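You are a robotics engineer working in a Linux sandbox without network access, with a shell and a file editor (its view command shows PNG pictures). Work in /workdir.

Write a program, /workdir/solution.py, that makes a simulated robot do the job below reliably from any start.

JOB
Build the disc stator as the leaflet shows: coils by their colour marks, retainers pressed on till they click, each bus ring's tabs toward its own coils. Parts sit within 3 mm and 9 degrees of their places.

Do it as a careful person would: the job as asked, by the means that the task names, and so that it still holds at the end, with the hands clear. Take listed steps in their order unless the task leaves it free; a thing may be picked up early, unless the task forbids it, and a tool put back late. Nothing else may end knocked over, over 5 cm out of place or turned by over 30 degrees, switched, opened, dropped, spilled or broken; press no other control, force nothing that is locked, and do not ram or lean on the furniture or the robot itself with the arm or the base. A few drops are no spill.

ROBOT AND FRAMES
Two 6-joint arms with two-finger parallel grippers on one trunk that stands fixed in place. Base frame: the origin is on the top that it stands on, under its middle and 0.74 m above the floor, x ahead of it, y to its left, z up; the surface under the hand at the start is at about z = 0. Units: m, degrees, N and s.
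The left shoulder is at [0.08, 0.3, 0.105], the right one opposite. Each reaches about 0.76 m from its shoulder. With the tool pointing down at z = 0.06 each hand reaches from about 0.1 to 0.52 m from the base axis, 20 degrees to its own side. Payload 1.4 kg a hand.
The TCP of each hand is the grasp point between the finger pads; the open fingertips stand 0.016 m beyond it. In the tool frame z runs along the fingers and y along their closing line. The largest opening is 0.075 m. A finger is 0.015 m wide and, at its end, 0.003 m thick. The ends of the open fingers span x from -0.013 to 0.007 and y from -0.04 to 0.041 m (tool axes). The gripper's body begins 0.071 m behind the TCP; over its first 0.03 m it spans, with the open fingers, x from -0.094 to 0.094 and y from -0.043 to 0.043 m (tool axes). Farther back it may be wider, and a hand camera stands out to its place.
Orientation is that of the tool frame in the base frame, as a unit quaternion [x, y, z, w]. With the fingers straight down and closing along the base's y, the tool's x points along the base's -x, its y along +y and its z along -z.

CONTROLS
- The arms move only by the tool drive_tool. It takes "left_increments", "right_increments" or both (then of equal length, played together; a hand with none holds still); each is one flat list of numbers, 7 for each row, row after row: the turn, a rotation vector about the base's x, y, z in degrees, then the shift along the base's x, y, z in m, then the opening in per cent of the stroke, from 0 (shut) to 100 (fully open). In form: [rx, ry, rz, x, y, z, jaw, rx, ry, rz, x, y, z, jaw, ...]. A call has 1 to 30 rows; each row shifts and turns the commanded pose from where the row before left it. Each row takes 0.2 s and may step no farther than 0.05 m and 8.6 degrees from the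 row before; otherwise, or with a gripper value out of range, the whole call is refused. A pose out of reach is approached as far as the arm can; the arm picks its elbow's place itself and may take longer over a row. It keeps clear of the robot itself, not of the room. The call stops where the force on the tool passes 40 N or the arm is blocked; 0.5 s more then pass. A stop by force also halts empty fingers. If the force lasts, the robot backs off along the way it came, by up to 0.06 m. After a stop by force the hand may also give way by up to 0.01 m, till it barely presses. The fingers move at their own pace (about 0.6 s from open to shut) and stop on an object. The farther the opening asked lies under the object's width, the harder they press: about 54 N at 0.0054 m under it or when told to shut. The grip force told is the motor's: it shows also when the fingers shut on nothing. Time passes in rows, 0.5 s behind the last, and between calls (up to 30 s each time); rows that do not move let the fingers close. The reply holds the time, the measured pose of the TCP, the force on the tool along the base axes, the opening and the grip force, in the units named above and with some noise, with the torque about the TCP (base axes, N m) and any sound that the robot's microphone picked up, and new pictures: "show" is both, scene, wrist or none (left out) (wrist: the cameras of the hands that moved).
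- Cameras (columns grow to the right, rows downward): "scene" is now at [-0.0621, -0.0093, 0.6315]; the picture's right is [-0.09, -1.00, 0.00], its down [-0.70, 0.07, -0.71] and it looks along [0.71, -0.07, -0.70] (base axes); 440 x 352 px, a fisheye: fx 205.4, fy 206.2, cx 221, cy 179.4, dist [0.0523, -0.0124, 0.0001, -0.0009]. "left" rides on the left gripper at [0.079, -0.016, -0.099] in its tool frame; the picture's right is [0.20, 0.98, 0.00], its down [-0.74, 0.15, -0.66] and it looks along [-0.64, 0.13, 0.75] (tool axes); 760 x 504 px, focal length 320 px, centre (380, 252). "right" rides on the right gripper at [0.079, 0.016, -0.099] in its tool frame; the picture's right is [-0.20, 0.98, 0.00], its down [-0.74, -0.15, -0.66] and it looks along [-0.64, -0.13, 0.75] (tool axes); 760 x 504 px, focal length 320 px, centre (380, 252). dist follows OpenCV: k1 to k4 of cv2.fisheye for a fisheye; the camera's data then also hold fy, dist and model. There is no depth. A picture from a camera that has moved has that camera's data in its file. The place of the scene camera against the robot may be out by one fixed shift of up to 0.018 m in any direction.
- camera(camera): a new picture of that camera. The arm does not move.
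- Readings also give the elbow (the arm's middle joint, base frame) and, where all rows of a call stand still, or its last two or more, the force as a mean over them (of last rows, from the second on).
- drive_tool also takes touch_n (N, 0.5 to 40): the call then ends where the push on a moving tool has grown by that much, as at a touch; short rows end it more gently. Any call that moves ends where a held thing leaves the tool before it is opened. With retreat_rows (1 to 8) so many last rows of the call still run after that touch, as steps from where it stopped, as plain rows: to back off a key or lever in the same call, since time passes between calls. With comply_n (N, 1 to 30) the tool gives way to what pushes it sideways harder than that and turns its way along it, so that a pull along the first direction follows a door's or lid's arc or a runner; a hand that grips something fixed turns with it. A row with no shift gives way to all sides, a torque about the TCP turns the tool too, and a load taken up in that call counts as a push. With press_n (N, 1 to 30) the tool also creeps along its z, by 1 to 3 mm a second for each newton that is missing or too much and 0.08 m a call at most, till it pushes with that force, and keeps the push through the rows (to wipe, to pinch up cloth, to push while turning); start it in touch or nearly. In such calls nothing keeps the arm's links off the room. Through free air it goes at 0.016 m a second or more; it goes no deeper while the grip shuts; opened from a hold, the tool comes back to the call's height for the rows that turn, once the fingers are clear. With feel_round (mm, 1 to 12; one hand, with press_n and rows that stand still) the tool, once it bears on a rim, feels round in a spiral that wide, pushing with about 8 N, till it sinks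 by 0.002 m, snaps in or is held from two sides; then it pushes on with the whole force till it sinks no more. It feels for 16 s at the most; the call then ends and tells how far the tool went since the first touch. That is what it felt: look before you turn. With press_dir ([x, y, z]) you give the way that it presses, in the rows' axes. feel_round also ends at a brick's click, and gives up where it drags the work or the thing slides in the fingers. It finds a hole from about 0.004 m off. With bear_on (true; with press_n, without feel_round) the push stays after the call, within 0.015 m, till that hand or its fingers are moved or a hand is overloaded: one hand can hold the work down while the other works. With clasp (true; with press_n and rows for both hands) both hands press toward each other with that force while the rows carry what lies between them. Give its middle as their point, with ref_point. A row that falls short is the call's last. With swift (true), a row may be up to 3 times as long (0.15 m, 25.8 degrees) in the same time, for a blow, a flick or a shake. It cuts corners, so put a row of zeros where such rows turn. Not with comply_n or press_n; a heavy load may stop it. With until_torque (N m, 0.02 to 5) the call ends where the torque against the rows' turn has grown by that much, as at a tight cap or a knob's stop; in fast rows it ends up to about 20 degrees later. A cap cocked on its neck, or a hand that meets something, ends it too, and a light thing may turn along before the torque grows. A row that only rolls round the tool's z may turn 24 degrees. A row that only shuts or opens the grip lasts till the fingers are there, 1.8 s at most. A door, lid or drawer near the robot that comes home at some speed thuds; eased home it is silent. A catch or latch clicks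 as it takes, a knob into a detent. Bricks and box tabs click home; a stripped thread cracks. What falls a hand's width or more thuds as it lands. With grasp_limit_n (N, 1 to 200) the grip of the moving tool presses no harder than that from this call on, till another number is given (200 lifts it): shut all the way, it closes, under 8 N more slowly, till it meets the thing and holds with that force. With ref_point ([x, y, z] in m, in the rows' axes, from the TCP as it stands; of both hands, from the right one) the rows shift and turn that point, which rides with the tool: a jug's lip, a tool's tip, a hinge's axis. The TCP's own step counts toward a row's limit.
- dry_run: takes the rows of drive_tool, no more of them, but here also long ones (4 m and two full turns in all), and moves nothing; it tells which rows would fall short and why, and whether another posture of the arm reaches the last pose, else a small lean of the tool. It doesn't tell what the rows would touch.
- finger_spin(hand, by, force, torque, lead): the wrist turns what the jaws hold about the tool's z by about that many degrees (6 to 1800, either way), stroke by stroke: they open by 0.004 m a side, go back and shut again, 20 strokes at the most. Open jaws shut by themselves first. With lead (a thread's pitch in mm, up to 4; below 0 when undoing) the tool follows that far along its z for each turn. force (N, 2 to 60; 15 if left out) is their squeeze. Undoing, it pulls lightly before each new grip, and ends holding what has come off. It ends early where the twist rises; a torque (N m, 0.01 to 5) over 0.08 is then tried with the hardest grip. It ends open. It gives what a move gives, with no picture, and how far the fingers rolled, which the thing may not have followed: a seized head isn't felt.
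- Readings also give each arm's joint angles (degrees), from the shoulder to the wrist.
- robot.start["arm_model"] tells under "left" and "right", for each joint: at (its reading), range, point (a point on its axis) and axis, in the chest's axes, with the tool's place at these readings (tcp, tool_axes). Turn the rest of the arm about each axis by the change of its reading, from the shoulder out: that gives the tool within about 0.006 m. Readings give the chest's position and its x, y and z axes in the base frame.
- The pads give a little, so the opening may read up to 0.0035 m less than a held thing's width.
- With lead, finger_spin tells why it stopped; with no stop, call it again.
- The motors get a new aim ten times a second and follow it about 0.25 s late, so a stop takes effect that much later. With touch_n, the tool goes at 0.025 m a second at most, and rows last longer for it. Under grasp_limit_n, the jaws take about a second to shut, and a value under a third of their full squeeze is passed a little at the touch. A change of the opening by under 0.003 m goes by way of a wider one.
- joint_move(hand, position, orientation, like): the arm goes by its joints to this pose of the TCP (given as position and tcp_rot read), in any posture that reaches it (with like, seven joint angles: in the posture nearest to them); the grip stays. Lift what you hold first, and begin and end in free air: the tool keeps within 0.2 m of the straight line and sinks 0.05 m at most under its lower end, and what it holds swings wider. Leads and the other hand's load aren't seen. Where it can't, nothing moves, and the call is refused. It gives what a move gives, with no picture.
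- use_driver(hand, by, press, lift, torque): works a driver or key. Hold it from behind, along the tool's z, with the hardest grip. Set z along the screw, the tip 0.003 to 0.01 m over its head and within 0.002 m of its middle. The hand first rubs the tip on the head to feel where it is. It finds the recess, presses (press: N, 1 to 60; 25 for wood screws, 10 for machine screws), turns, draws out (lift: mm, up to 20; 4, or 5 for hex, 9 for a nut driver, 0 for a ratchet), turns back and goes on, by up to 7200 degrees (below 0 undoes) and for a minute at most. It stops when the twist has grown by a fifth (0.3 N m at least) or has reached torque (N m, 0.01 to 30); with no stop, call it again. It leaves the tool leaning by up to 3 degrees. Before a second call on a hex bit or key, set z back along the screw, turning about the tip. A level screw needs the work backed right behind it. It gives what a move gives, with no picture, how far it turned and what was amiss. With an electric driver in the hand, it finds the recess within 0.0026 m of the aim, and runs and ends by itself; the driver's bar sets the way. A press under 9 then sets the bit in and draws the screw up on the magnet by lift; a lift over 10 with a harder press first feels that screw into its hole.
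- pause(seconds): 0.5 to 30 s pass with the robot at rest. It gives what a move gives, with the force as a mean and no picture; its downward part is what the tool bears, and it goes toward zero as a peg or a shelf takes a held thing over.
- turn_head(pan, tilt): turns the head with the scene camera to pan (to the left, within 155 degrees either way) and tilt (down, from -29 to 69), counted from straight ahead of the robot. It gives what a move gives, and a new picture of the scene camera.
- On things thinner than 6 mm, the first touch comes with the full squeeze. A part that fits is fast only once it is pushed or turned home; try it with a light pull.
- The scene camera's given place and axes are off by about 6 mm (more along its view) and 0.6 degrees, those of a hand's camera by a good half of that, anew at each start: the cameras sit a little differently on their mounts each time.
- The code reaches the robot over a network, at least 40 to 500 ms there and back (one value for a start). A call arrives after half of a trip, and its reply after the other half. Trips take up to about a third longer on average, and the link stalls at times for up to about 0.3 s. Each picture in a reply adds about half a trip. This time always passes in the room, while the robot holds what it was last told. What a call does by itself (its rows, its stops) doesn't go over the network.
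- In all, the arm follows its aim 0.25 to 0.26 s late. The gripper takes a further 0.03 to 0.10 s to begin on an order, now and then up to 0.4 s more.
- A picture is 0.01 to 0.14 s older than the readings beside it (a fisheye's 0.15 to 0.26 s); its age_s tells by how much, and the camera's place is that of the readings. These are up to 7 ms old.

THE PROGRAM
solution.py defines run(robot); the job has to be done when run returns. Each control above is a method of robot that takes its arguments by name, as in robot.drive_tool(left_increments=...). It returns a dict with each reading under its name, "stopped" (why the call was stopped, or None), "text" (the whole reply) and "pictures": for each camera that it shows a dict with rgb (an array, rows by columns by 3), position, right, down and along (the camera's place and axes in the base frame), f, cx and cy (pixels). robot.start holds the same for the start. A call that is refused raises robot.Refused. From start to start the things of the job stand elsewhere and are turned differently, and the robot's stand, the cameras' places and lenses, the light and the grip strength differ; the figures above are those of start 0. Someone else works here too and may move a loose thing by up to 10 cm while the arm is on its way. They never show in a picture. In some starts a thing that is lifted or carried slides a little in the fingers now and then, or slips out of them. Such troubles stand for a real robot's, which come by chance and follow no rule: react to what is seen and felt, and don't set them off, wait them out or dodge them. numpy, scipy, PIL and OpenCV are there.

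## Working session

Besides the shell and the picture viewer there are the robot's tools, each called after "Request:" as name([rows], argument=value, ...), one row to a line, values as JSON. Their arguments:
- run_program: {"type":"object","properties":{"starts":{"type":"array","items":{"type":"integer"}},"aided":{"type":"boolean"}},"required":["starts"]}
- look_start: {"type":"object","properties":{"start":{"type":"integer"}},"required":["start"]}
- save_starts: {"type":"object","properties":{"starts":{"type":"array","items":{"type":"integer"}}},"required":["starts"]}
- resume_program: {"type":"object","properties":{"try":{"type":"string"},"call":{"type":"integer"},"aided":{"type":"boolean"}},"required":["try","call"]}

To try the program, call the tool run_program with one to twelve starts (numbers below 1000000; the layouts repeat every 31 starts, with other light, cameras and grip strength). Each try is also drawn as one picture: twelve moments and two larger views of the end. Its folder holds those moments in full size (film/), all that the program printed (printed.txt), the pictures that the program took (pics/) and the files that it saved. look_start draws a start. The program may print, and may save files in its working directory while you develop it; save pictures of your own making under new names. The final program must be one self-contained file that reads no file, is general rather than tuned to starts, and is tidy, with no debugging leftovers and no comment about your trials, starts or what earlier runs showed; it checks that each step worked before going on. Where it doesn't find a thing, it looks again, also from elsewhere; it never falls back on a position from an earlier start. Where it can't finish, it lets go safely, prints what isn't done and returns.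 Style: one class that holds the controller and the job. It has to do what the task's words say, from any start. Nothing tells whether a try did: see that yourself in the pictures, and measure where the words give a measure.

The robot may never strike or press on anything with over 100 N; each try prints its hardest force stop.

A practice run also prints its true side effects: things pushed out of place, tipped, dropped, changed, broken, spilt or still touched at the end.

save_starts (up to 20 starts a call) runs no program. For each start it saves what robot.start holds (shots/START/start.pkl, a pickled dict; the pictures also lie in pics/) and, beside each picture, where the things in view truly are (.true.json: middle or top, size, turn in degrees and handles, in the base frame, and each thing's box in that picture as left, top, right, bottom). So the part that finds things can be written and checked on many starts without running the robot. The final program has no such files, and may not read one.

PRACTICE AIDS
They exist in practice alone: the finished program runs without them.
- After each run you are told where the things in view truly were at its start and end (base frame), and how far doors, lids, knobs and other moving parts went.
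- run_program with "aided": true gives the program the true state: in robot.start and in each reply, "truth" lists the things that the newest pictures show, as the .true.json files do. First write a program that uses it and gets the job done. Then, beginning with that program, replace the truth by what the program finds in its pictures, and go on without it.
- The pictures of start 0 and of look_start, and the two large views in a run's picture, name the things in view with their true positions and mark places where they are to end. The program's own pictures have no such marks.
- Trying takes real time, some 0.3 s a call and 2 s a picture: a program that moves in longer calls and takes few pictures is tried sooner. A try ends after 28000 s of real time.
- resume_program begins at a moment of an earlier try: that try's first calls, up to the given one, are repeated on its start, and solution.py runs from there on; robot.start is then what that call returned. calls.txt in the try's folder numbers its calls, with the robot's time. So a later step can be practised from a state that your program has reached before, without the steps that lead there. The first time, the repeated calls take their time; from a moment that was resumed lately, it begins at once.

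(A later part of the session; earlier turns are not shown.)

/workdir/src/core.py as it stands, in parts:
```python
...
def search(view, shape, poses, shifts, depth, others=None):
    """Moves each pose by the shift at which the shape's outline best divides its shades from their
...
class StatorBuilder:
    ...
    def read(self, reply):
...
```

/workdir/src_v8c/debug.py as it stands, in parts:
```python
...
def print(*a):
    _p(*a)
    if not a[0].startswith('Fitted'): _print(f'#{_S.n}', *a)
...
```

Request:
run_program(starts=[3,4,6,7,8,10,11,12], aided=true)

```text
start 3: the program ran to its end; ended at 1276 s after 585 calls; force stops 0; side effects: none; picture: runs/045_start3/film.png
truly, at the start (base frame, m): red coil middle [0.313, 0.279, 0.016], turned 73.0 degrees; yellow coil middle [0.324, 0.415, 0.016], turned -52.0 degrees; blue coil middle [0.469, 0.191, 0.016], turned 92.0 degrees; red coil middle [0.446, 0.397, 0.016], turned 50.0 degrees; yellow coil middle [0.507, 0.471, 0.016], turned -116.0 degrees; red bus ring middle [0.394, -0.226, 0.004], turned -136.0 degrees; yellow bus ring middle [0.263, -0.39, 0.004], turned -26.0 degrees; blue bus ring middle [0.175, -0.23, 0.004], turned 97.0 degrees; coil retainer middle [0.18, -0.025, 0.006], turned 5.0 degrees; coil retainer middle [0.208, -0.14, 0.006], turned 127.0 degrees; coil retainer middle [0.249, -0.013, 0.006], turned -167.0 degrees; coil retainer middle [0.34, -0.07, 0.006], turned -123.0 degrees; coil retainer middle [0.396, -0.048, 0.006], turned 176.0 degrees; coil retainer middle [0.367, -0.152, 0.006], turned 95.0 degrees; stator yoke middle [0.32, 0.13, 0.034], turned -90.0 degrees; leaflet middle [0.645, 0.195, 0.133], turned -89.0 degrees
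truly, at the end (base frame, m): red coil middle [0.32, 0.182, 0.026], turned 91.0 degrees; yellow coil middle [0.276, 0.155, 0.026], turned 150.0 degrees; blue coil middle [0.276, 0.104, 0.026], turned -152.0 degrees; blue coil middle [0.364, 0.155, 0.026], turned 30.0 degrees; red coil middle [0.32, 0.079, 0.026], turned -90.0 degrees; yellow coil middle [0.364, 0.105, 0.026], turned -30.0 degrees; red bus ring middle [0.394, -0.226, 0.004], turned -136.0 degrees; yellow bus ring middle [0.263, -0.39, 0.004], turned -26.0 degrees; blue bus ring middle [0.175, -0.23, 0.004], turned 97.0 degrees; coil retainer middle [0.304, 0.151, 0.024], turned -103.0 degrees; coil retainer middle [0.276, 0.155, 0.04], turned 68.0 degrees; coil retainer middle [0.32, 0.181, 0.04], turned 20.0 degrees; coil retainer middle [0.276, 0.104, 0.04], turned -170.0 degrees; coil retainer middle [0.364, 0.104, 0.04], turned -55.0 degrees; coil retainer middle [0.32, 0.079, 0.04], turned -116.0 degrees; stator yoke middle [0.32, 0.13, 0.034], turned -90.0 degrees
where it lies.
#485 Planning afresh for a retainer: no hand gets at it where it lies.
#488 Planning afresh for a retainer: no hand gets at it where it lies.
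#491 Planning afresh for a retainer: no hand gets at it where it lies.
#494 Planning afresh for a retainer: no hand gets at it where it lies.
#497 Planning afresh for a retainer: no hand gets at it where it lies.
#500 Planning afresh for a retainer: no hand gets at it where it lies.
#503 Planning afresh for a retainer: no hand gets at it where it lies.
#508 Planning afresh for a retainer: there is no room for the fingers.
#512 Planning afresh for a retainer: no hand gets at it where it lies.
#515 Planning afresh for a retainer: no hand gets at it where it lies.
#518 Planning afresh for a retainer: no hand gets at it where it lies.
#521 Planning afresh for a retainer: no hand gets at it where it lies.
#524 Planning afresh for a retainer: no hand gets at it where it lies.
#527 Planning afresh for a retainer: no hand gets at it where it lies.
#530 Planning afresh for a retainer: no hand gets at it where it lies.
#533 Planning afresh for a retainer: no hand gets at it where it lies.
#536 Planning afresh for a retainer: no hand gets at it where it lies.
#539 Planning afresh for a retainer: no hand gets at it where it lies.
#542 Planning afresh for a retainer: no hand gets at it where it lies.
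#545 Planning afresh for a retainer: no hand gets at it where it lies.
#548 Planning afresh for a retainer: no hand gets at it where it lies.
#551 Planning afresh for a retainer: no hand gets at it where it lies.
#554 Planning afresh for a retainer: no hand gets at it where it lies.
#557 Planning afresh for a retainer: no hand gets at it where it lies.
#560 Planning afresh for a retainer: no hand gets at it where it lies.
#563 Planning afresh for a retainer: no hand gets at it where it lies.
#566 Planning afresh for a retainer: no hand gets at it where it lies.
#569 Planning afresh for a retainer: no hand gets at it where it lies.
#572 Planning afresh for a retainer: no hand gets at it where it lies.
#575 Planning afresh for a retainer: no hand gets at it where it lies.
#578 Planning afresh for a retainer: no hand gets at it where it lies.
#581 Planning afresh for a retainer: no hand gets at it where it lies.
#584 Planning afresh for a retainer: no hand gets at it where it lies.
#584 Stopped: a retainer could not be fitted.
#585 Not fitted: retainer, red bus ring, yellow bus ring, blue bus ring.
#585 cpu 200 real 1241

start 4: the program ran to its end; ended at 992 s after 586 calls; force stops 0; side effects: none; picture: runs/045_start4/film.png
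truly, at the start (base frame, m): red coil middle [0.312, 0.271, 0.016], turned -98.0 degrees; yellow coil middle [0.326, 0.358, 0.016], turned 45.0 degrees; blue coil middle [0.183, 0.565, 0.016], turned -128.0 degrees; blue coil middle [0.465, 0.27, 0.016], turned 9.0 degrees; red coil middle [0.445, 0.437, 0.016], turned -65.0 degrees; yellow coil middle [0.526, 0.404, 0.016], turned -103.0 degrees; red bus ring middle [0.356, -0.221, 0.004], turned 133.0 degrees; yellow bus ring middle [0.34, -0.345, 0.004], turned -22.0 degrees; blue bus ring middle [0.24, -0.258, 0.004], turned 145.0 degrees; coil retainer middle [0.151, 0.086, 0.006], turned -115.0 degrees; coil retainer middle [0.168, -0.072, 0.006], turned 144.0 degrees; coil retainer middle [0.402, -0.126, 0.006], turned -139.0 degrees; coil retainer middle [0.349, -0.144, 0.006], turned -175.0 degrees; coil retainer middle [0.469, 0.027, 0.006], turned -106.0 degrees; coil retainer middle [0.491, -0.172, 0.006], turned -170.0 degrees; stator yoke middle [0.32, 0.08, 0.034], turned -90.0 degrees
truly, at the end (base frame, m): red coil middle [0.321, 0.029, 0.026], turned -90.0 degrees; yellow coil middle [0.276, 0.106, 0.026], turned 150.0 degrees; blue coil middle [0.364, 0.105, 0.026], turned 30.0 degrees; blue coil middle [0.276, 0.054, 0.026], turned -150.0 degrees; red coil middle [0.32, 0.132, 0.026], turned 90.0 degrees; yellow coil middle [0.364, 0.055, 0.026], turned -30.0 degrees; red bus ring middle [0.356, -0.221, 0.004], turned 133.0 degrees; yellow bus ring middle [0.34, -0.345, 0.004], turned -22.0 degrees; blue bus ring middle [0.24, -0.258, 0.004], turned 145.0 degrees; coil retainer middle [0.302, 0.06, 0.024], turned -73.0 degrees; coil retainer middle [0.32, 0.131, 0.04], turned 81.0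 degrees; coil retainer middle [0.32, 0.029, 0.04], turned -133.0 degrees; coil retainer middle [0.276, 0.054, 0.04], turned 126.0 degrees; coil retainer middle [0.364, 0.105, 0.04], turned 22.0 degrees; coil retainer middle [0.364, 0.054, 0.04], turned 84.0 degrees; stator yoke middle [0.32, 0.08, 0.034], turned -90.0 degrees
where it lies.
#489 Planning afresh for a retainer: no hand gets at it where it lies.
#492 Planning afresh for a retainer: no hand gets at it where it lies.
#495 Planning afresh for a retainer: no hand gets at it where it lies.
#498 Planning afresh for a retainer: no hand gets at it where it lies.
#501 Planning afresh for a retainer: no hand gets at it where it lies.
#504 Planning afresh for a retainer: no hand gets at it where it lies.
#507 Planning afresh for a retainer: no hand gets at it where it lies.
#510 Planning afresh for a retainer: no hand gets at it where it lies.
#513 Planning afresh for a retainer: no hand gets at it where it lies.
#516 Planning afresh for a retainer: no hand gets at it where it lies.
#519 Planning afresh for a retainer: no hand gets at it where it lies.
#522 Planning afresh for a retainer: no hand gets at it where it lies.
#525 Planning afresh for a retainer: no hand gets at it where it lies.
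#528 Planning afresh for a retainer: no hand gets at it where it lies.
#531 Planning afresh for a retainer: no hand gets at it where it lies.
#534 Planning afresh for a retainer: no hand gets at it where it lies.
#537 Planning afresh for a retainer: no hand gets at it where it lies.
#540 Planning afresh for a retainer: no hand gets at it where it lies.
#543 Planning afresh for a retainer: no hand gets at it where it lies.
#546 Planning afresh for a retainer: no hand gets at it where it lies.
#549 Planning afresh for a retainer: no hand gets at it where it lies.
#552 Planning afresh for a retainer: no hand gets at it where it lies.
#555 Planning afresh for a retainer: no hand gets at it where it lies.
#558 Planning afresh for a retainer: no hand gets at it where it lies.
#561 Planning afresh for a retainer: no hand gets at it where it lies.
#564 Planning afresh for a retainer: no hand gets at it where it lies.
#567 Planning afresh for a retainer: no hand gets at it where it lies.
#570 Planning afresh for a retainer: no hand gets at it where it lies.
#573 Planning afresh for a retainer: no hand gets at it where it lies.
#576 Planning afresh for a retainer: no hand gets at it where it lies.
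#579 Planning afresh for a retainer: no hand gets at it where it lies.
#582 Planning afresh for a retainer: no hand gets at it where it lies.
#585 Planning afresh for a retainer: no hand gets at it where it lies.
#585 Stopped: a retainer could not be fitted.
#586 Not fitted: retainer, red bus ring, yellow bus ring, blue bus ring.
#586 cpu 176 real 1031

start 6: the program ran to its end; ended at 1493 s after 902 calls; force stops 0; side effects: none; picture: runs/045_start6/film.png
truly, at the start (base frame, m): red coil middle [0.289, 0.229, 0.016], turned -42.0 degrees; yellow coil middle [0.194, 0.348, 0.016], turned 104.0 degrees; blue coil middle [0.347, 0.316, 0.016], turned -142.0 degrees; red coil middle [0.529, 0.35, 0.016], turned 92.0 degrees; yellow coil middle [0.366, 0.42, 0.016], turned -141.0 degrees; red bus ring middle [0.319, -0.209, 0.004], turned -126.0 degrees; yellow bus ring middle [0.251, -0.352, 0.004], turned 6.0 degrees; blue bus ring middle [0.096, -0.084, 0.004], turned -155.0 degrees; coil retainer middle [0.134, 0.004, 0.006], turned -104.0 degrees; coil retainer middle [0.171, -0.101, 0.006], turned -173.0 degrees; coil retainer middle [0.244, -0.047, 0.006], turned -72.0 degrees; coil retainer middle [0.306, -0.135, 0.006], turned -62.0 degrees; coil retainer middle [0.398, 0.031, 0.006], turned -67.0 degrees; coil retainer middle [0.306, -0.058, 0.006], turned 57.0 degrees; stator yoke middle [0.27, 0.08, 0.034], turned -90.0 degrees; leaflet middle [0.592, 0.008, 0.133], turned -93.0 degrees
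truly, at the end (base frame, m): red coil middle [0.27, 0.131, 0.026], turned 90.0 degrees; yellow coil middle [0.314, 0.054, 0.026], turned -30.0 degrees; blue coil middle [0.315, 0.106, 0.026], turned 30.0 degrees; blue coil middle [0.226, 0.054, 0.026], turned -150.0 degrees; red coil middle [0.27, 0.029, 0.026], turned -91.0 degrees; yellow coil middle [0.226, 0.106, 0.026], turned 150.0 degrees; red bus ring middle [0.319, -0.209, 0.004], turned -126.0 degrees; yellow bus ring middle [0.251, -0.352, 0.004], turned 6.0 degrees; blue bus ring middle [0.096, -0.084, 0.004], turned -155.0 degrees; coil retainer middle [0.314, 0.054, 0.04], turned 169.0 degrees; coil retainer middle [0.226, 0.106, 0.04], turned -146.0 degrees; coil retainer middle [0.27, 0.131, 0.04], turned -63.0 degrees; coil retainer middle [0.225, 0.055, 0.04], turned -117.0 degrees; coil retainer middle [0.269, 0.029, 0.04], turned 173.0 degrees; coil retainer middle [0.298, 0.074, 0.024], turned -113.0 degrees; stator yoke middle [0.27, 0.08, 0.034], turned -90.0 degrees
 lies.
#518 Planning afresh for a retainer: no hand gets at it where it lies.
#521 Planning afresh for a retainer: it is no longer as it lay.
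#548 Planning afresh for a retainer: no hand gets at it where it lies.
#551 Planning afresh for a retainer: no hand gets at it where it lies.
#554 Planning afresh for a retainer: it is no longer as it lay.
#585 Planning afresh for a retainer: it is no longer as it lay.
#612 Planning afresh for a retainer: no hand gets at it where it lies.
#615 Planning afresh for a retainer: no hand gets at it where it lies.
#618 Planning afresh for a retainer: no hand gets at it where it lies.
#621 Planning afresh for a retainer: no hand gets at it where it lies.
#624 Planning afresh for a retainer: no hand gets at it where it lies.
#629 Planning afresh for a retainer: it is no longer as it lay.
#656 Planning afresh for a retainer: no hand gets at it where it lies.
#677 Planning afresh for a retainer: it is no longer as it lay.
#713 Planning afresh for a retainer: it is no longer as it lay.
#741 Planning afresh for a retainer: no hand gets at it where it lies.
#744 Planning afresh for a retainer: no hand gets at it where it lies.
#747 Planning afresh for a retainer: no hand gets at it where it lies.
#774 Planning afresh for a retainer: no hand gets at it where it lies.
#777 Planning afresh for a retainer: no hand gets at it where it lies.
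#780 Planning afresh for a retainer: no hand gets at it where it lies.
#783 Planning afresh for a retainer: no hand gets at it where it lies.
#786 Planning afresh for a retainer: no hand gets at it where it lies.
#789 Planning afresh for a retainer: no hand gets at it where it lies.
#793 Planning afresh for a retainer: it is no longer as it lay.
#826 Planning afresh for a retainer: it is no longer as it lay.
#856 Planning afresh for a retainer: it is no longer as it lay.
#883 Planning afresh for a retainer: no hand gets at it where it lies.
#886 Planning afresh for a retainer: no hand gets at it where it lies.
#889 Planning afresh for a retainer: no hand gets at it where it lies.
#892 Planning afresh for a retainer: no hand gets at it where it lies.
#895 Planning afresh for a retainer: no hand gets at it where it lies.
#898 Planning afresh for a retainer: no hand gets at it where it lies.
#901 Planning afresh for a retainer: no hand gets at it where it lies.
#901 Stopped: a retainer could not be fitted.
#902 Not fitted: retainer, red bus ring, yellow bus ring, blue bus ring.
#902 cpu 252 real 1505

start 7: the program ran to its end; ended at 1080 s after 730 calls; force stops 0; side effects: none; picture: runs/045_start7/film.png
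truly, at the start (base frame, m): red coil middle [0.362, 0.365, 0.016], turned 157.0 degrees; yellow coil middle [0.197, 0.341, 0.016], turned -24.0 degrees; blue coil middle [0.229, 0.555, 0.016], turned -32.0 degrees; blue coil middle [0.455, 0.373, 0.016], turned -41.0 degrees; yellow coil middle [0.312, 0.448, 0.016], turned -98.0 degrees; red bus ring middle [0.401, -0.163, 0.004], turned -64.0 degrees; yellow bus ring middle [0.457, -0.3, 0.004], turned -162.0 degrees; blue bus ring middle [0.111, -0.173, 0.004], turned -58.0 degrees; coil retainer middle [0.22, 0.033, 0.006], turned 116.0 degrees; coil retainer middle [0.166, -0.088, 0.006], turned -97.0 degrees; coil retainer middle [0.441, 0.061, 0.006], turned 175.0 degrees; coil retainer middle [0.296, -0.013, 0.006], turned 147.0 degrees; coil retainer middle [0.348, 0.034, 0.006], turned -169.0 degrees; coil retainer middle [0.387, -0.079, 0.006], turned -122.0 degrees; stator yoke middle [0.32, 0.18, 0.034], turned -90.0 degrees; leaflet middle [0.641, 0.168, 0.133], turned -90.0 degrees
truly, at the end (base frame, m): red coil middle [0.321, 0.232, 0.026], turned 92.0 degrees; yellow coil middle [0.276, 0.206, 0.026], turned 151.0 degrees; blue coil middle [0.276, 0.154, 0.026], turned -152.0 degrees; blue coil middle [0.364, 0.205, 0.026], turned 30.0 degrees; red coil middle [0.32, 0.128, 0.026], turned -90.0 degrees; yellow coil middle [0.364, 0.155, 0.026], turned -30.0 degrees; red bus ring middle [0.32, 0.18, 0.041], turned 90.0 degrees; yellow bus ring middle [0.32, 0.18, 0.049], turned 150.0 degrees; blue bus ring middle [0.32, 0.18, 0.057], turned -150.0 degrees; coil retainer middle [0.32, 0.231, 0.04], turned 170.0 degrees; coil retainer middle [0.32, 0.129, 0.04], turned -155.0 degrees;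 coil retainer middle [0.364, 0.155, 0.04], turned -73.0 degrees; coil retainer middle [0.276, 0.155, 0.04], turned 90.0 degrees; coil retainer middle [0.276, 0.206, 0.04], turned -102.0 degrees; coil retainer middle [0.364, 0.206, 0.04], turned 97.0 degrees; stator yoke middle [0.32, 0.18, 0.034], turned -90.0 degrees
#201 Planning afresh for a blue coil: FIXTURE dropped it.
#263 Planning afresh for a retainer: FIXTURE dropped it.
#443 Planning afresh for a retainer: FIXTURE dropped it.
#460 Planning afresh for a retainer: the fingers do not get around it.
#704 Planning afresh for a blue bus ring: FIXTURE dropped it.
#730 The stator is built.
#730 cpu 107 real 1073

start 8: the program ran to its end; ended at 1053 s after 575 calls; force stops 0; side effects: none; picture: runs/045_start8/film.png
truly, at the start (base frame, m): red coil middle [0.237, 0.219, 0.016], turned -15.0 degrees; yellow coil middle [0.304, 0.252, 0.016], turned -5.0 degrees; blue coil middle [0.215, 0.296, 0.016], turned 176.0 degrees; blue coil middle [0.42, 0.231, 0.016], turned 135.0 degrees; red coil middle [0.38, 0.371, 0.016], turned -167.0 degrees; yellow coil middle [0.48, 0.507, 0.016], turned -162.0 degrees; red bus ring middle [0.463, -0.217, 0.004], turned 112.0 degrees; yellow bus ring middle [0.371, -0.386, 0.004], turned 10.0 degrees; blue bus ring middle [0.25, -0.25, 0.004], turned 49.0 degrees; coil retainer middle [0.254, -0.088, 0.006], turned 159.0 degrees; coil retainer middle [0.222, -0.151, 0.006], turned -87.0 degrees; coil retainer middle [0.311, -0.052, 0.006], turned -61.0 degrees; coil retainer middle [0.309, -0.175, 0.006], turned -161.0 degrees; coil retainer middle [0.464, 0.087, 0.006], turned -96.0 degrees; coil retainer middle [0.444, -0.062, 0.006],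 turned -110.0 degrees; stator yoke middle [0.32, 0.08, 0.034], turned -90.0 degrees
truly, at the end (base frame, m): red coil middle [0.32, 0.131, 0.026], turned 90.0 degrees; yellow coil middle [0.276, 0.106, 0.026], turned 150.0 degrees; blue coil middle [0.364, 0.105, 0.026], turned 30.0 degrees; blue coil middle [0.276, 0.054, 0.026], turned -150.0 degrees; red coil middle [0.32, 0.029, 0.026], turned -90.0 degrees; yellow coil middle [0.365, 0.054, 0.026], turned -30.0 degrees; red bus ring middle [0.463, -0.217, 0.004], turned 112.0 degrees; yellow bus ring middle [0.371, -0.386, 0.004], turned 10.0 degrees; blue bus ring middle [0.25, -0.25, 0.004], turned 49.0 degrees; coil retainer middle [0.32, 0.131, 0.04], turned 74.0 degrees; coil retainer middle [0.276, 0.054, 0.04], turned -92.0 degrees; coil retainer middle [0.311, 0.107, 0.024], turned -7.0 degrees; coil retainer middle [0.364, 0.054, 0.04], turned 96.0 degrees; coil retainer middle [0.276, 0.105, 0.04], turned -9.0 degrees; coil retainer middle [0.32, 0.029, 0.04], turned 31.0 degrees; stator yoke middle [0.32, 0.08, 0.034], turned -90.0 degrees
where it lies.
#478 Planning afresh for a retainer: no hand gets at it where it lies.
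#481 Planning afresh for a retainer: no hand gets at it where it lies.
#484 Planning afresh for a retainer: no hand gets at it where it lies.
#487 Planning afresh for a retainer: no hand gets at it where it lies.
#490 Planning afresh for a retainer: no hand gets at it where it lies.
#493 Planning afresh for a retainer: no hand gets at it where it lies.
#496 Planning afresh for a retainer: no hand gets at it where it lies.
#499 Planning afresh for a retainer: no hand gets at it where it lies.
#502 Planning afresh for a retainer: no hand gets at it where it lies.
#505 Planning afresh for a retainer: no hand gets at it where it lies.
#508 Planning afresh for a retainer: no hand gets at it where it lies.
#511 Planning afresh for a retainer: no hand gets at it where it lies.
#514 Planning afresh for a retainer: no hand gets at it where it lies.
#517 Planning afresh for a retainer: no hand gets at it where it lies.
#520 Planning afresh for a retainer: no hand gets at it where it lies.
#523 Planning afresh for a retainer: no hand gets at it where it lies.
#526 Planning afresh for a retainer: no hand gets at it where it lies.
#529 Planning afresh for a retainer: no hand gets at it where it lies.
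#532 Planning afresh for a retainer: no hand gets at it where it lies.
#535 Planning afresh for a retainer: no hand gets at it where it lies.
#538 Planning afresh for a retainer: no hand gets at it where it lies.
#541 Planning afresh for a retainer: no hand gets at it where it lies.
#544 Planning afresh for a retainer: no hand gets at it where it lies.
#547 Planning afresh for a retainer: no hand gets at it where it lies.
#550 Planning afresh for a retainer: no hand gets at it where it lies.
#553 Planning afresh for a retainer: no hand gets at it where it lies.
#556 Planning afresh for a retainer: no hand gets at it where it lies.
#559 Planning afresh for a retainer: no hand gets at it where it lies.
#562 Planning afresh for a retainer: no hand gets at it where it lies.
#565 Planning afresh for a retainer: no hand gets at it where it lies.
#568 Planning afresh for a retainer: no hand gets at it where it lies.
#571 Planning afresh for a retainer: no hand gets at it where it lies.
#574 Planning afresh for a retainer: no hand gets at it where it lies.
#574 Stopped: a retainer could not be fitted.
#575 Not fitted: retainer, red bus ring, yellow bus ring, blue bus ring.
#575 cpu 181 real 1096

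start 10: the program ran to its end; ended at 1441 s after 816 calls; force stops 0; side effects: none; picture: runs/045_start10/film.png
truly, at the start (base frame, m): red coil middle [0.265, 0.265, 0.016], turned 37.0 degrees; yellow coil middle [0.319, 0.361, 0.016], turned -116.0 degrees; blue coil middle [0.129, 0.415, 0.016], turned -170.0 degrees; blue coil middle [0.429, 0.216, 0.016], turned -125.0 degrees; red coil middle [0.416, 0.328, 0.016], turned 174.0 degrees; yellow coil middle [0.386, 0.449, 0.016], turned 77.0 degrees; red bus ring middle [0.506, -0.272, 0.004], turned 48.0 degrees; yellow bus ring middle [0.345, -0.41, 0.004], turned -100.0 degrees; blue bus ring middle [0.285, -0.238, 0.004], turned -127.0 degrees; coil retainer middle [0.252, -0.058, 0.006], turned 65.0 degrees; coil retainer middle [0.186, -0.068, 0.006], turned -175.0 degrees; coil retainer middle [0.383, -0.052, 0.006], turned -11.0 degrees; coil retainer middle [0.237, -0.108, 0.006], turned 93.0 degrees; coil retainer middle [0.463, 0.072, 0.006], turned -18.0 degrees; coil retainer middle [0.377, -0.168, 0.006], turned -46.0 degrees; leaflet middle [0.607, 0.142, 0.133], turned -90.0 degrees
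truly, at the end (base frame, m): red coil middle [0.32, 0.131, 0.026], turned 90.0 degrees; yellow coil middle [0.276, 0.105, 0.026], turned 150.0 degrees; blue coil middle [0.364, 0.105, 0.026], turned 30.0 degrees; blue coil middle [0.276, 0.054, 0.026], turned -150.0 degrees; red coil middle [0.32, 0.029, 0.026], turned -89.0 degrees; yellow coil middle [0.364, 0.054, 0.026], turned -30.0 degrees; red bus ring middle [0.506, -0.272, 0.004], turned 48.0 degrees; yellow bus ring middle [0.345, -0.41, 0.004], turned -100.0 degrees; blue bus ring middle [0.285, -0.238, 0.004], turned -127.0 degrees; coil retainer middle [0.32, 0.131, 0.04], turned 64.0 degrees; coil retainer middle [0.32, 0.029, 0.04], turned -164.0 degrees; coil retainer middle [0.276, 0.106, 0.04], turned 35.0 degrees; coil retainer middle [0.276, 0.055, 0.04], turned -58.0 degrees; coil retainer middle [0.364, 0.055, 0.04], turned -148.0 degrees; stator yoke middle [0.32, 0.08, 0.034], turned -90.0 degrees
sh for a retainer: no hand gets at it where it lies.
#531 Planning afresh for a retainer: no hand gets at it where it lies.
#534 Planning afresh for a retainer: no hand gets at it where it lies.
#537 Planning afresh for a retainer: no hand gets at it where it lies.
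#540 Planning afresh for a retainer: no hand gets at it where it lies.
#543 Planning afresh for a retainer: no hand gets at it where it lies.
#558 Planning afresh for a retainer: no hand gets at it where it lies.
#561 Planning afresh for a retainer: no hand gets at it where it lies.
#564 Planning afresh for a retainer: no hand gets at it where it lies.
#579 Planning afresh for a retainer: no hand gets at it where it lies.
#582 Planning afresh for a retainer: no hand gets at it where it lies.
#585 Planning afresh for a retainer: no hand gets at it where it lies.
#588 Planning afresh for a retainer: it is no longer as it lay.
#594 Planning afresh for a retainer: no hand gets at it where it lies.
#597 Planning afresh for a retainer: no hand gets at it where it lies.
#600 Planning afresh for a retainer: no hand gets at it where it lies.
#612 Planning afresh for a retainer: no hand gets at it where it lies.
#615 Planning afresh for a retainer: no hand gets at it where it lies.
#618 Planning afresh for a retainer: no hand gets at it where it lies.
#621 Planning afresh for a retainer: no hand gets at it where it lies.
#624 Planning afresh for a retainer: no hand gets at it where it lies.
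#627 Planning afresh for a retainer: no hand gets at it where it lies.
#642 Planning afresh for a retainer: no hand gets at it where it lies.
#647 Planning afresh for a retainer: it is no longer as it lay.
#654 Planning afresh for a retainer: no hand gets at it where it lies.
#657 Planning afresh for a retainer: no hand gets at it where it lies.
#661 Planning afresh for a retainer: it is no longer as it lay.
#668 Planning afresh for a retainer: no hand gets at it where it lies.
#671 Planning afresh for a retainer: no hand gets at it where it lies.
#674 Planning afresh for a retainer: no hand gets at it where it lies.
#677 Planning afresh for a retainer: it is no longer as it lay.
#683 Planning afresh for a retainer: no hand gets at it where it lies.
#686 Planning afresh for a retainer: no hand gets at it where it lies.
#689 Planning afresh for a retainer: no hand gets at it where it lies.
#815 Stopped: no retainer is found.
#816 Not fitted: retainer, red bus ring, yellow bus ring, blue bus ring.
#816 cpu 227 real 1421

start 11: the program ran to its end; ended at 1112 s after 667 calls; force stops 0; side effects: none; picture: runs/045_start11/film.png
truly, at the start (base frame, m): red coil middle [0.231, 0.291, 0.016], turned -23.0 degrees; yellow coil middle [0.297, 0.355, 0.016], turned 16.0 degrees; blue coil middle [0.173, 0.46, 0.016], turned 72.0 degrees; blue coil middle [0.349, 0.279, 0.016], turned -75.0 degrees; red coil middle [0.391, 0.35, 0.016], turned 93.0 degrees; yellow coil middle [0.486, 0.44, 0.016], turned -147.0 degrees; red bus ring middle [0.447, -0.301, 0.004], turned -175.0 degrees; yellow bus ring middle [0.228, -0.364, 0.004], turned -47.0 degrees; blue bus ring middle [0.114, -0.149, 0.004], turned 10.0 degrees; coil retainer middle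 [0.238, -0.018, 0.006], turned 177.0 degrees; coil retainer middle [0.228, -0.091, 0.006], turned 133.0 degrees; coil retainer middle [0.32, -0.074, 0.006], turned 62.0 degrees; coil retainer middle [0.425, -0.127, 0.006], turned 35.0 degrees; coil retainer middle [0.424, -0.064, 0.006], turned 167.0 degrees; coil retainer middle [0.478, -0.11, 0.006], turned -76.0 degrees; leaflet middle [0.601, 0.162, 0.133], turned -86.0 degrees
truly, at the end (base frame, m): red coil middle [0.235, 0.08, 0.026], turned 83.0 degrees; yellow coil middle [0.188, 0.062, 0.026], turned 142.0 degrees; blue coil middle [0.275, 0.049, 0.026], turned 22.0 degrees; blue coil middle [0.181, 0.011, 0.026], turned -159.0 degrees; red coil middle [0.221, -0.02, 0.026], turned -98.0 degrees; yellow coil middle [0.268, -0.002, 0.026], turned -38.0 degrees; red bus ring middle [0.447, -0.301, 0.004], turned -175.0 degrees; yellow bus ring middle [0.228, -0.364, 0.004], turned -47.0 degrees; blue bus ring middle [0.114, -0.149, 0.004], turned 10.0 degrees; coil retainer middle [0.203, 0.037, 0.024], turned -133.0 degrees; coil retainer middle [0.235, 0.081, 0.04], turned 8.0 degrees; coil retainer middle [0.188, 0.061, 0.04], turned 170.0 degrees; coil retainer middle [0.181, 0.011, 0.04], turned 119.0 degrees; coil retainer middle [0.221, -0.02, 0.04], turned 144.0 degrees; coil retainer middle [0.275, 0.049, 0.04], turned -26.0 degrees; stator yoke middle [0.228, 0.03, 0.034], turned -98.0 degrees
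 Planning afresh for a retainer: the arm was held up on its way.
#544 Planning afresh for a retainer: the arm was held up on its way.
#549 Planning afresh for a retainer: the arm was held up on its way.
#554 Planning afresh for a retainer: the arm was held up on its way.
#559 Planning afresh for a retainer: the arm was held up on its way.
#564 Planning afresh for a retainer: the arm was held up on its way.
#569 Planning afresh for a retainer: the arm was held up on its way.
#574 Planning afresh for a retainer: the arm was held up on its way.
#579 Planning afresh for a retainer: the arm was held up on its way.
#585 Planning afresh for a retainer: it has shifted in the fingers.
#590 Planning afresh for a retainer: it slipped out of the fingers.
#596 Planning afresh for a retainer: no hand gets at it where it lies.
#601 Planning afresh for a retainer: it is no longer as it lay.
#604 Planning afresh for a retainer: no hand gets at it where it lies.
#607 Planning afresh for a retainer: no hand gets at it where it lies.
#610 Planning afresh for a retainer: no hand gets at it where it lies.
#613 Planning afresh for a retainer: no hand gets at it where it lies.
#616 Planning afresh for a retainer: no hand gets at it where it lies.
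#619 Planning afresh for a retainer: no hand gets at it where it lies.
#622 Planning afresh for a retainer: no hand gets at it where it lies.
#625 Planning afresh for a retainer: no hand gets at it where it lies.
#628 Planning afresh for a retainer: no hand gets at it where it lies.
#632 Planning afresh for a retainer: it is no longer as it lay.
#635 Planning afresh for a retainer: no hand gets at it where it lies.
#638 Planning afresh for a retainer: no hand gets at it where it lies.
#641 Planning afresh for a retainer: no hand gets at it where it lies.
#645 Planning afresh for a retainer: it is no longer as it lay.
#648 Planning afresh for a retainer: no hand gets at it where it lies.
#651 Planning afresh for a retainer: no hand gets at it where it lies.
#654 Planning afresh for a retainer: no hand gets at it where it lies.
#657 Planning afresh for a retainer: it is no longer as it lay.
#660 Planning afresh for a retainer: no hand gets at it where it lies.
#663 Planning afresh for a retainer: no hand gets at it where it lies.
#666 Planning afresh for a retainer: no hand gets at it where it lies.
#666 Stopped: a retainer could not be fitted.
#667 Not fitted: retainer, red bus ring, yellow bus ring, blue bus ring.
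#667 cpu 246 real 1369

start 12: the program ran to its end; ended at 1718 s after 857 calls; force stops 7, the hardest at 51 N; side effects: none; picture: runs/045_start12/film.png
truly, at the start (base frame, m): red coil middle [0.154, 0.195, 0.016], turned 20.0 degrees; yellow coil middle [0.342, 0.285, 0.016], turned 85.0 degrees; blue coil middle [0.334, 0.519, 0.016], turned -140.0 degrees; blue coil middle [0.449, 0.322, 0.016], turned 0.0 degrees; red coil middle [0.385, 0.414, 0.016], turned 145.0 degrees; yellow coil middle [0.446, 0.502, 0.016], turned 6.0 degrees; red bus ring middle [0.616, -0.147, 0.004], turned 116.0 degrees; yellow bus ring middle [0.436, -0.247, 0.004], turned -173.0 degrees; blue bus ring middle [0.245, -0.223, 0.004], turned -18.0 degrees; coil retainer middle [0.169, 0.066, 0.006], turned 67.0 degrees; coil retainer middle [0.264, -0.147, 0.006], turned -153.0 degrees; coil retainer middle [0.455, 0.108, 0.006], turned -43.0 degrees; coil retainer middle [0.299, -0.068, 0.006], turned 88.0 degrees; coil retainer middle [0.383, -0.033, 0.006], turned 49.0 degrees; coil retainer middle [0.438, -0.147, 0.006], turned 5.0 degrees; stator yoke middle [0.32, 0.13, 0.034], turned -90.0 degrees
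truly, at the end (base frame, m): red coil middle [0.314, 0.518, 0.026], turned 45.0 degrees; yellow coil middle [0.137, 0.133, 0.016], turned 70.0 degrees; blue coil middle [0.165, 0.041, 0.016], turned 23.0 degrees; blue coil middle [0.347, 0.311, 0.016], turned -88.0 degrees; red coil middle [0.241, 0.447, 0.026], turned -134.0 degrees; yellow coil middle [0.292, 0.433, 0.026], turned -76.0 degrees; red bus ring middle [0.616, -0.147, 0.004], turned 116.0 degrees; yellow bus ring middle [0.436, -0.247, 0.004], turned -173.0 degrees; blue bus ring middle [0.245, -0.223, 0.004], turned -18.0 degrees; coil retainer middle [0.242, 0.446, 0.04], turned 25.0 degrees; coil retainer middle [0.314, 0.519, 0.04], turned 71.0 degrees; coil retainer middle [0.284, 0.153, 0.006], turned -40.0 degrees; coil retainer middle [0.286, 0.461, 0.024], turned -146.0 degrees; coil retainer middle [0.345, 0.312, 0.03], turned 52.0 degrees; coil retainer middle [0.136, 0.133, 0.03], turned -2.0 degrees; stator yoke middle [0.278, 0.483, 0.034], turned 45.0 degrees
19 Planning afresh for a retainer: the yoke is not made out.
#446 Planning afresh for a retainer: the yoke is not made out.
#448 Planning afresh for a retainer: the yoke is not made out.
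#476 Planning afresh for a retainer: the yoke is not made out.
#478 Planning afresh for a retainer: the yoke is not made out.
#582 Planning afresh for a retainer: it is no longer as it lay.
#607 Planning afresh for a retainer: the arm was held up on its way.
#613 Planning afresh for a retainer: the arm was held up on its way.
#630 Planning afresh for a retainer: there is no room for the fingers.
#633 Planning afresh for a retainer: there is no room for the fingers.
#636 Planning afresh for a retainer: the arm was held up on its way.
#641 Planning afresh for a retainer: the arm was held up on its way.
#646 Planning afresh for a retainer: it is no longer as it lay.
#649 Planning afresh for a retainer: the arm was held up on its way.
#653 Planning afresh for a retainer: it is no longer as it lay.
#655 Planning afresh for a retainer: the arm was held up on its way.
#659 Planning afresh for a retainer: it is no longer as it lay.
#664 Planning afresh for a retainer: it is no longer as it lay.
#667 Planning afresh for a retainer: the arm was held up on its way.
#671 Planning afresh for a retainer: it is no longer as it lay.
#676 Planning afresh for a retainer: it is no longer as it lay.
#679 Planning afresh for a retainer: it is no longer as it lay.
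#707 Planning afresh for a retainer: it is no longer as it lay.
#721 Planning afresh for a retainer: it is no longer as it lay.
#731 Planning afresh for a retainer: it is no longer as it lay.
#737 Planning afresh for a retainer: there is no room for the fingers.
#740 Planning afresh for a retainer: it is no longer as it lay.
#743 Planning afresh for a retainer: it is no longer as it lay.
#747 Planning afresh for a retainer: there is no room for the fingers.
#750 Planning afresh for a retainer: it is no longer as it lay.
#762 Planning afresh for a retainer: the arm was held up on its way.
#772 Planning afresh for a retainer: it is no longer as it lay.
#785 Planning afresh for a retainer: FIXTURE dropped it.
#788 Planning afresh for a retainer: it is no longer as it lay.
#798 Planning afresh for a retainer: it is no longer as it lay.
#856 Planning afresh for a retainer: it is no longer as it lay.
#856 Stopped: a retainer could not be fitted.
#857 Not fitted: retainer, red bus ring, yellow bus ring, blue bus ring.
#857 cpu 454 real 1979
```

```bash
cd /workdir; cp dev/final_v7.py solution.py; n=$(grep -n "DROP retainer" runs/045_start12/dbg.txt | head -1 | cut -d: -f1); sed -n "$n,$((n+48))p" runs/045_start12/dbg.txt | cut -c1-230
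```

```text
DROP retainer [ 21.3  28.7  90.  -90.    0. ]
Planning afresh for a retainer: FIXTURE dropped it.
#352 look [297.4 150.7 107.   30.3 179.4] 0 retainer
  #355 notice cpu 2.2 +retainer[305.4 142.3  22.9 -37.9  89.6]
#357 t=605.1 choose left retainer [305.4 142.3  22.9 -37.9  89.6] pitch 24 w 0.028 cost 38.6 cpu 1.0
Planning afresh for a retainer: it is no longer as it lay.
#359 look [305.4 142.3  22.9 -37.9  89.6] 0 retainer
  #362 notice cpu 1.1 +retainer[ 303.9  141.2   24.1 -132.3   89.8]
#366 t=614.9 choose left retainer [ 303.9  141.2   24.1 -132.3   89.8] pitch 34 w 0.028 cost 53.6 cpu 1.1
Planning afresh for a retainer: it is no longer as it lay.
#368 look [ 303.9  141.2   24.1 -132.3   89.8] 0 retainer
  #371 notice cpu 1.1 +retainer[303.8 141.4  24.5  47.8  89.8]
#373 t=624.7 choose left retainer [303.8 141.4  24.5  47.8  89.8] pitch -0 w 0.028 cost 61.1 cpu 1.2
  #375 refind [303.1 141.8  25.1  48.   89.9] tool [307.3 138.   79.2 138.3 179.9] cpu 0.2
Planning afresh for a retainer: it is no longer as it lay.
#378 look [303.1 141.8  25.1  48.   89.9] 0 retainer
#380 {} F [3.3, -2.4, -31.9] z 0.0925 w 0.0686 heard: pop
   #381 yoke [325.2 128.1   0.5  90.    0.1] 0.10 75/0.15 111  NOT SEEN cpu 0.3
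survey
leaflet [546.8 170.9   0.   -5.2   0. ] 
    unknown thing[200.3 774.7  16.    0.    0. ] 
    unknown thing[145.1 769.7  16.    0.    0. ] 
    red bus ring[ 616.7 -153.8    3.6  114.7    0.3] 
    blue bus ring[ 246.5 -226.5    3.2  160.3    0.2] 
    retainer[388.6 -36.6   4.   -0.3   0.7] 
    retainer[ 447.  -153.     8.8   -1.9    1.4] 
    yellow bus ring[ 443.9 -251.7   11.6    6.6    1.1] 
    retainer[ 272.1 -153.8    5.9    1.6    0.8]
#383 look [200.3 774.7  16.    0.    0. ] 0 retainer
  #386 notice cpu 0.0 -unknown thing[200.3 774.7  16.    0.    0. ] -unknown thing[145.1 769.7  16.    0.    0. ]
#386 look [145.1 769.7  16.    0.    0. ] 0 retainer
#389 look [325.2 128.1   0.5  90.    0.1] 0 retainer
   #392 yoke [325.2 128.1   0.5  90.    0.1] 0.10 75/0.18 131  NOT SEEN cpu 0.3
#392 look [303.1 141.8  25.1  48.   89.9] 0 retainer
   #395 yoke [325.2 128.1   0.5  90.    0.1] 0.09 75/0.43 343  NOT SEEN cpu 0.3
#395 look [200.3 774.7  16.    0.    0. ] 80 retainer
  #398 notice cpu 2.4 +unknown thing[221.3 795.3  16.    0.    0. ] +retainer[ 49.3 777.8  10.    1.6  56.3]
#404 t=673.4 choose left retainer [388.6 -36.6   4.   -0.3   0.7] pitch 0 w 0.028 cost 1.4 cpu 1.8
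  #407 refind [391.5 -34.2   8.7  -0.2   1.1] tool [389.4 -37.   60.7  29.6 179.7] cpu 0.2
  #410 refind [390.1 -34.5   7.9  -0.2   1.1] tool [393.8 -32.8  24.7  29.9 178.9] cpu 0.2
  #412 refind [389.4 -35.4   8.2  -0.3   0.7] tool [393.5 -34.4  21.3  29.5 178.9] cpu 0.2
  #415 held [-0.87 -0.54  0.27  0.21 -0.24 -0.  ] 1.00 72 w 0.0269 
#415 insert left seat [-25.6  44.3  40.2 -90.    0. ] held [  3.5   2.1  12.9  29.7 179.1]
  #417 held [-0.12 -0.22 -0.2  -0.09  0.04  0.  ] 0.89 64 w 0.0269 
     #417 yoke [325.2 128.1   0.5  90.    0.1] 0.10 49/0.27 142 ERR [-1.41  0.94 20.66  0.22  0.21  0.06] NOT SEEN cpu 0.3
Planning afresh for a retainer: the yoke is not made out.
#417 insert left seat [-25.6  44.3  40.2 -90.    0. ] held [  3.6   2.3  13.1  29.7 179.2]
  #419 held [-0.15 -0.05 -0.18 -0.12  0.13  0.  ] 0.92 66 w 0.0269 
     #419 yoke [325.2 128.1   0.5  90.    0.1] 0.11 55/0.24 127 ERR [-0.1  -0.83 16.77  0.09  0.33  0.02] NOT SEEN cpu 0.3
```

```bash
cd /workdir; grep -n "DROP\|Fitted" runs/045_start11/dbg.txt | tr '\n' ' ' | cut -c1-900; echo; n=$(grep -n "held up" runs/045_start11/dbg.txt | head -1 | cut -d: -f1); sed -n "$((n-28)),$((n+8))p" runs/045_start11/dbg.txt | cut -c1-230
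```

```text
66:Fitted a red coil. 89:Fitted a red coil. 109:Fitted a yellow coil. 126:Fitted a yellow coil. 140:Fitted a blue coil. 156:Fitted a blue coil. 162:DROP retainer [  15.1   26.9   90.  -105.     0. ] 202:Fitted a retainer. 220:Fitted a retainer. 238:Fitted a retainer. 262:Fitted a retainer. 280:Fitted a retainer. 

#497 look [256.1 143.7  21.6  59.9  89.3] 0 retainer
#500 look [279.9 130.3  -0.2  90.    0.2] 80 retainer
  #503 notice cpu 2.4 +retainer[255.7 143.9  22.6  54.1  86.2]
#504 t=757.0 choose left retainer [255.7 143.9  22.6  54.1  86.2] pitch -15 w 0.028 cost 65.4 cpu 1.0
  #506 refind [253.3 143.6  23.8  55.8  87. ] tool [262.2 137.6  77.7 152.2 164.7] cpu 0.2
  #508 {'touch_n': 10} F [-1.4, 1.3, 0.1] z 0.053 w 0.0399 stopped in row 5 (left hand): TOUCH
  #509 refind [252.9 143.4  25.3  57.2  87.5] tool [259.7 137.7  52.4 152.  165.5] cpu 0.2
  #510 {'touch_n': 12} F [-0.3, 0.7, 2.5] z 0.0519 w 0.0399 stopped in row 5 (left hand): TOUCH
  #511 refind [252.5 143.5  26.2  58.2  88.3] tool [260.3 137.6  51.4 152.4 166.2] cpu 0.2
  #512 {'touch_n': 12} F [0.4, -0.4, 2.3] z 0.052 w 0.0399 stopped in row 5 (left hand): TOUCH
  #513 refind [252.6 143.3  25.9  59.5  89.1] tool [259.8 137.5  51.7 152.1 166.8] cpu 0.2
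  #514 {'touch_n': 12} F [2.1, -1.4, 1.5] z 0.0522 w 0.0399 stopped in row 5 (left hand): TOUCH
  #515 refind [253.  143.4  25.9  60.4  89.6] tool [260.  137.8  51.8 151.9 167.8] cpu 0.1
  #516 {'touch_n': 12} F [1.7, -1.5, 1.2] z 0.0523 w 0.0399 stopped in row 4 (left hand): TOUCH
  #517 refind [252.9 143.6  26.   61.6  90.2] tool [259.5 138.3  51.8 151.7 168.3] cpu 0.1
Planning afresh for a retainer: the fingers do not get around it.
#519 t=778.8 choose left retainer [252.9 143.6  26.   61.6  90.2] pitch -15 w 0.028 cost 81.7 cpu 1.1
  #521 refind [253.9 144.   24.3  58.3  88.7] tool [258.9 137.9  82.  151.9 165. ] cpu 0.2
  #524 refind [252.6 143.1  25.2  58.6  88.8] tool [260.5 139.2  41.5 151.6 163.1] cpu 0.1
  #526 refind [252.3 142.7  25.   59.6  89.2] tool [260.1 139.   40.6 151.5 162.8] cpu 0.1
  #529 held [0. 0. 0. 0. 0. 0.] 0.51 31 w 0.0287 NOT SEEN
#529 set down
  #530 DRY  14, 15, 16, 17, 18, 19, 20, 21, 22 (row 3: joint 4 at its end (1 is at the shoulder); short by 0.023 m and 3.0 degrees; another posture of the arm reaches the last pose)
  #531 DRY ould fall short: row 2, 3, 4, 5, 6 (row 2: joint 4 at its end (1 is at the shoulder); short by 0.031 m and 10.0 degrees; another posture of the arm reaches the last pose)
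  spot [ 320.   400.    13.9 -158.7   90. ] -> [ 320.   400.    13.9 -158.7   90. ] pitch -16 cost 28.2 cpu 6.1
  #532 {} F [0.9, -0.4, -34.6] z 0.0822 w 0.0287 left hand out of reach, approached as far as the arm can: row 2 (row 2: joint 4 at its end (1 is at the shoulder); short by 0.004 m and 0.0 degrees)
  #533 {} F [1.7, -1.9, -33.0] z 0.0836 w 0.0287 left hand out of reach, approached as far as the arm can: row 1 (row 1: joint 4 at its end (1 is at the shoulder); short by 0.013 m and 0.0 degrees)
  #534 {} F [0.7, -0.2, -34.2] z 0.0843 w 0.0287 left hand out of reach, approached as far as the arm can: row 1 (row 1: joint 4 at its end (1 is at the shoulder); short by 0.012 m and 0.0 degrees)
Planning afresh for a retainer: the arm was held up on its way.
#534 set down
  #535 DRY , 13, 14, 15, 16, 17, 18, 19, 20, 21 (row 1: joint 4 at its end (1 is at the shoulder); short by 0.01 m and 0.0 degrees; another posture of the arm reaches the last pose)
  #536 DRY ld fall short: row 1, 2, 3, 4, 5, 6 (row 1: joint 4 at its end (1 is at the shoulder); short by 0.011 m and 0.0 degrees; another posture of the arm reaches the last pose)
  spot [ 320.   400.    13.9 -158.7   90. ] -> [ 320.   400.    13.9 -158.7   90. ] pitch -16 cost 28.2 cpu 6.2
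  #537 {} F [2.5, -1.4, -32.3] z 0.0866 w 0.0287 left hand out of reach, approached as far as the arm can: row 1 (row 1: joint 4 at its end (1 is at the shoulder); short by 0.013 m and 0.0 degrees)
  #538 {} F [2.5, -2.3, -33.3] z 0.0866 w 0.0287 left hand out of reach, approached as far as the arm can: row 1 (row 1: joint 4 at its end (1 is at the shoulder); short by 0.013 m and 0.0 degrees)
  #539 {} F [1.6, -1.2, -33.1] z 0.0878 w 0.0287 left hand out of reach, approached as far as the arm can: row 1 (row 1: joint 4 at its end (1 is at the shoulder); short by 0.011 m and 0.0 degrees)
Planning afresh for a retainer: the arm was held up on its way.
```

```bash
cd /workdir; for s in 3 4 6 7 8 10 11 12; do echo "== $s"; python3 - $s <<'EOF'
import re,sys
L=open(f'/workdir/runs/045_start{sys.argv[1]}/dbg.txt').read().split('\n'); out=[]
for i,l in enumerate(L):
    if l.startswith('DROP'): out.append('\n '+l[:34])
    m=re.search(r'choose (\w+) ([\w ]+) \[([^\]]*)\] pitch (\S+) w (\S+) cost (\S+)',l)
    if m:
        p=[float(x) for x in m[3].split()]
        if p[2]>19 and ('coil' not in m[2] or p[2]>24):
            end=next((x for x in L[i+1:] if 'Planning afresh' in x or ' held [' in x),'')
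            out.append('z%.0f t%.0f p%s c%.0f:%s'%(p[2],p[4],m[4],float(m[6]),'OK' if ' held [' in end else end.split(': ')[-1][:14]))
print(' | '.join(out)[:700])
EOF
done; sed -n '/^def batches/,/^def /p;/^def paced/,/^def /p;/^def route/,/^def /p' src/c_arm.py
```

```text
== 3

 DROP retainer [24.9 23.4 90.  90.  | z38 t51 p33 c64:it is no longe | z40 t52 p34 c79:OK | 
 DROP retainer [21.1 19.8 90.  30.  | z32 t89 p0 c74:there is no ro
== 4

 DROP retainer [  3.1  28.8  90.  -
== 6
z31 t91 p35 c34:it is no longe | 
 DROP retainer [ -20.    14.4   90. | z45 t11 p8 c7:OK | 
 DROP retainer [ -6. -33.  90.  90. | z26 t91 p40 c76:it is no longe | z26 t90 p22 c41:it is no longe | z24 t89 p39 c96:it is no longe | z32 t85 p12 c35:it is no longe | z34 t34 p0 c20:it is no longe | z44 t34 p11 c22:it is no longe | z26 t91 p40 c106:it is no longe | z28 t90 p32 c98:it is no longe | z22 t88 p40 c140:it is no longe
== 7

 DROP blue coil [-16.4  13.2  90.   | z59 t65 p-38 c41:OK | 
 DROP retainer [-8.1 24.  90.  90.  | z45 t10 p7 c7:OK | 
 DROP retainer [  24.8   13.7   90. | z44 t148 p-30 c73:the fingers do | z42 t149 p11 c104:OK | 
 DROP blue bus ring [ -8.  -27.1  9 | z54 t12 p-0 c12:OK
== 8

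 DROP retainer [ 16.4 -28.6  90.  1 | z26 t90 p29 c73:it is no longe | z29 t90 p39 c52:it is no longe | z28 t90 p29 c103:it is no longe
== 10

 DROP retainer [  12.6  -31.5   90. | z25 t90 p39 c37:it is no longe | z24 t90 p36 c41:it is no longe | z25 t90 p39 c76:it is no longe | z25 t89 p29 c58:it is no longe
== 11

 DROP retainer [  15.1   26.9   90. | z25 t93 p12 c66:it is no longe | z22 t89 p34 c38:it is no longe | z23 t86 p-15 c65:the fingers do | z26 t90 p-15 c82:OK | z30 t54 p0 c29:it is no longe | z27 t55 p-0 c31:it is no longe | z28 t55 p0 c34:it is no longe | z26 t56 p0 c46:it is no longe
== 12

 DROP yellow coil [ 5.5 38.1 90.  6 | z44 t56 p0 c32:it is no longe | z45 t56 p-14 c32:OK | 
 DROP retainer [ 21.3  28.7  90.  - | z23 t90 p24 c39:it is no longe | z24 t90 p34 c54:it is no longe | z24 t90 p-0 c61:it is no longe | z25 t89 p-15 c36:OK | z44 t1 p1 c4:there is no ro | z41 t2 p2 c1:there is no ro | z34 t1 p1 c3:the arm was he | z34 t1 p13 c5:the arm was he | z34 t1 p-1 c6:it is no longe | z38 t2 p-2 c7:the arm was he | z38 t2 p10 c10:it is no longe | z40 t2 p0 c8:the arm was he | z40 t2 p-15 c11:it is no longe | z23 t90 p34 c41:it is no longe | z26 t1 p-1 c24:the arm was he | z26 t1 p11 c28:it is no longe | z22 t89 p33 c44:it is no longe | z24 t2 p1 c24:OK | z42 t2 p2 c8:it is n
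def route(arm, goal):
    """The postures that lead up, across and down to the given one."""
    hang = apply(arm.held.pose, arm.held.shape.corners)[:, 2].max() if arm.held else 0
    height = CRUISE + max(0, hang - 0.03)
    up, down = ascent(arm, arm.angles, height), ascent(arm, goal, height)
    for angles in np.linspace(up[-1], down[-1], 8)[1:-1]:
        pose = tool_pose(arm, angles)
        higher = solve(arm, raised(pose, max(0, height - 0.005 - pose[2, 3])), angles)
        up.append(angles if higher is None else higher)
    return up[1:] + down[::-1]


def paced(arm, path, pace):
def paced(arm, path, pace):
    """One posture for each row that eases through the given ones, at most so far a row."""
    knots = [arm.angles]
    for angles in path:
        knots += list(np.linspace(knots[-1], angles, 2 + int(np.abs(angles - knots[-1]).max() / 0.05))[1:])
    poses = [chain(arm, angles)[0] for angles in knots]
    steps = np.array([offset(before, after) for before, after in zip(poses, poses[1:])])
    lengths = np.maximum(np.linalg.norm(steps[:, :3], axis=1), 0.32 * np.linalg.norm(steps[:, 3:], axis=1))
    along = np.r_[0, np.cumsum(lengths + 1e-9)]
    speeds = np.arange(1., int(along[-1] / pace) + 4)
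    stations = np.cumsum(np.minimum(np.minimum(speeds, speeds[::-1]), 3))
    stations *= along[-1] / stations[-1]
    return np.transpose([np.interp(stations, along, joint) for joint in np.transpose(knots)])


def batches(arm, postures):
def batches(arm, postures):
    """The arguments of the calls that lead through the postures, in the robot's steps of 0.1 mm and 0.1 degrees."""
    rows, at = [], chain(arm, arm.angles)[0]
    for pose in (chain(arm, angles)[0] for angles in postures):
        turn = Rotation.from_matrix(pose[:3, :3] @ at[:3, :3].T).as_rotvec(degrees=True).round(1)
        shift = (pose[:3, 3] - at[:3, 3]).round(4)
        at = frame(spin(np.radians(turn)) @ at[:3, :3], at[:3, 3] + shift)
        rows.append([*turn, *shift, 100 * arm.opening / STROKE])
    return [{f'{arm.name}_increments': np.ravel(rows[first:first + ROWS]).tolist()}
            for first in range(0, len(rows), ROWS)]


def backed(tool, distance):
```

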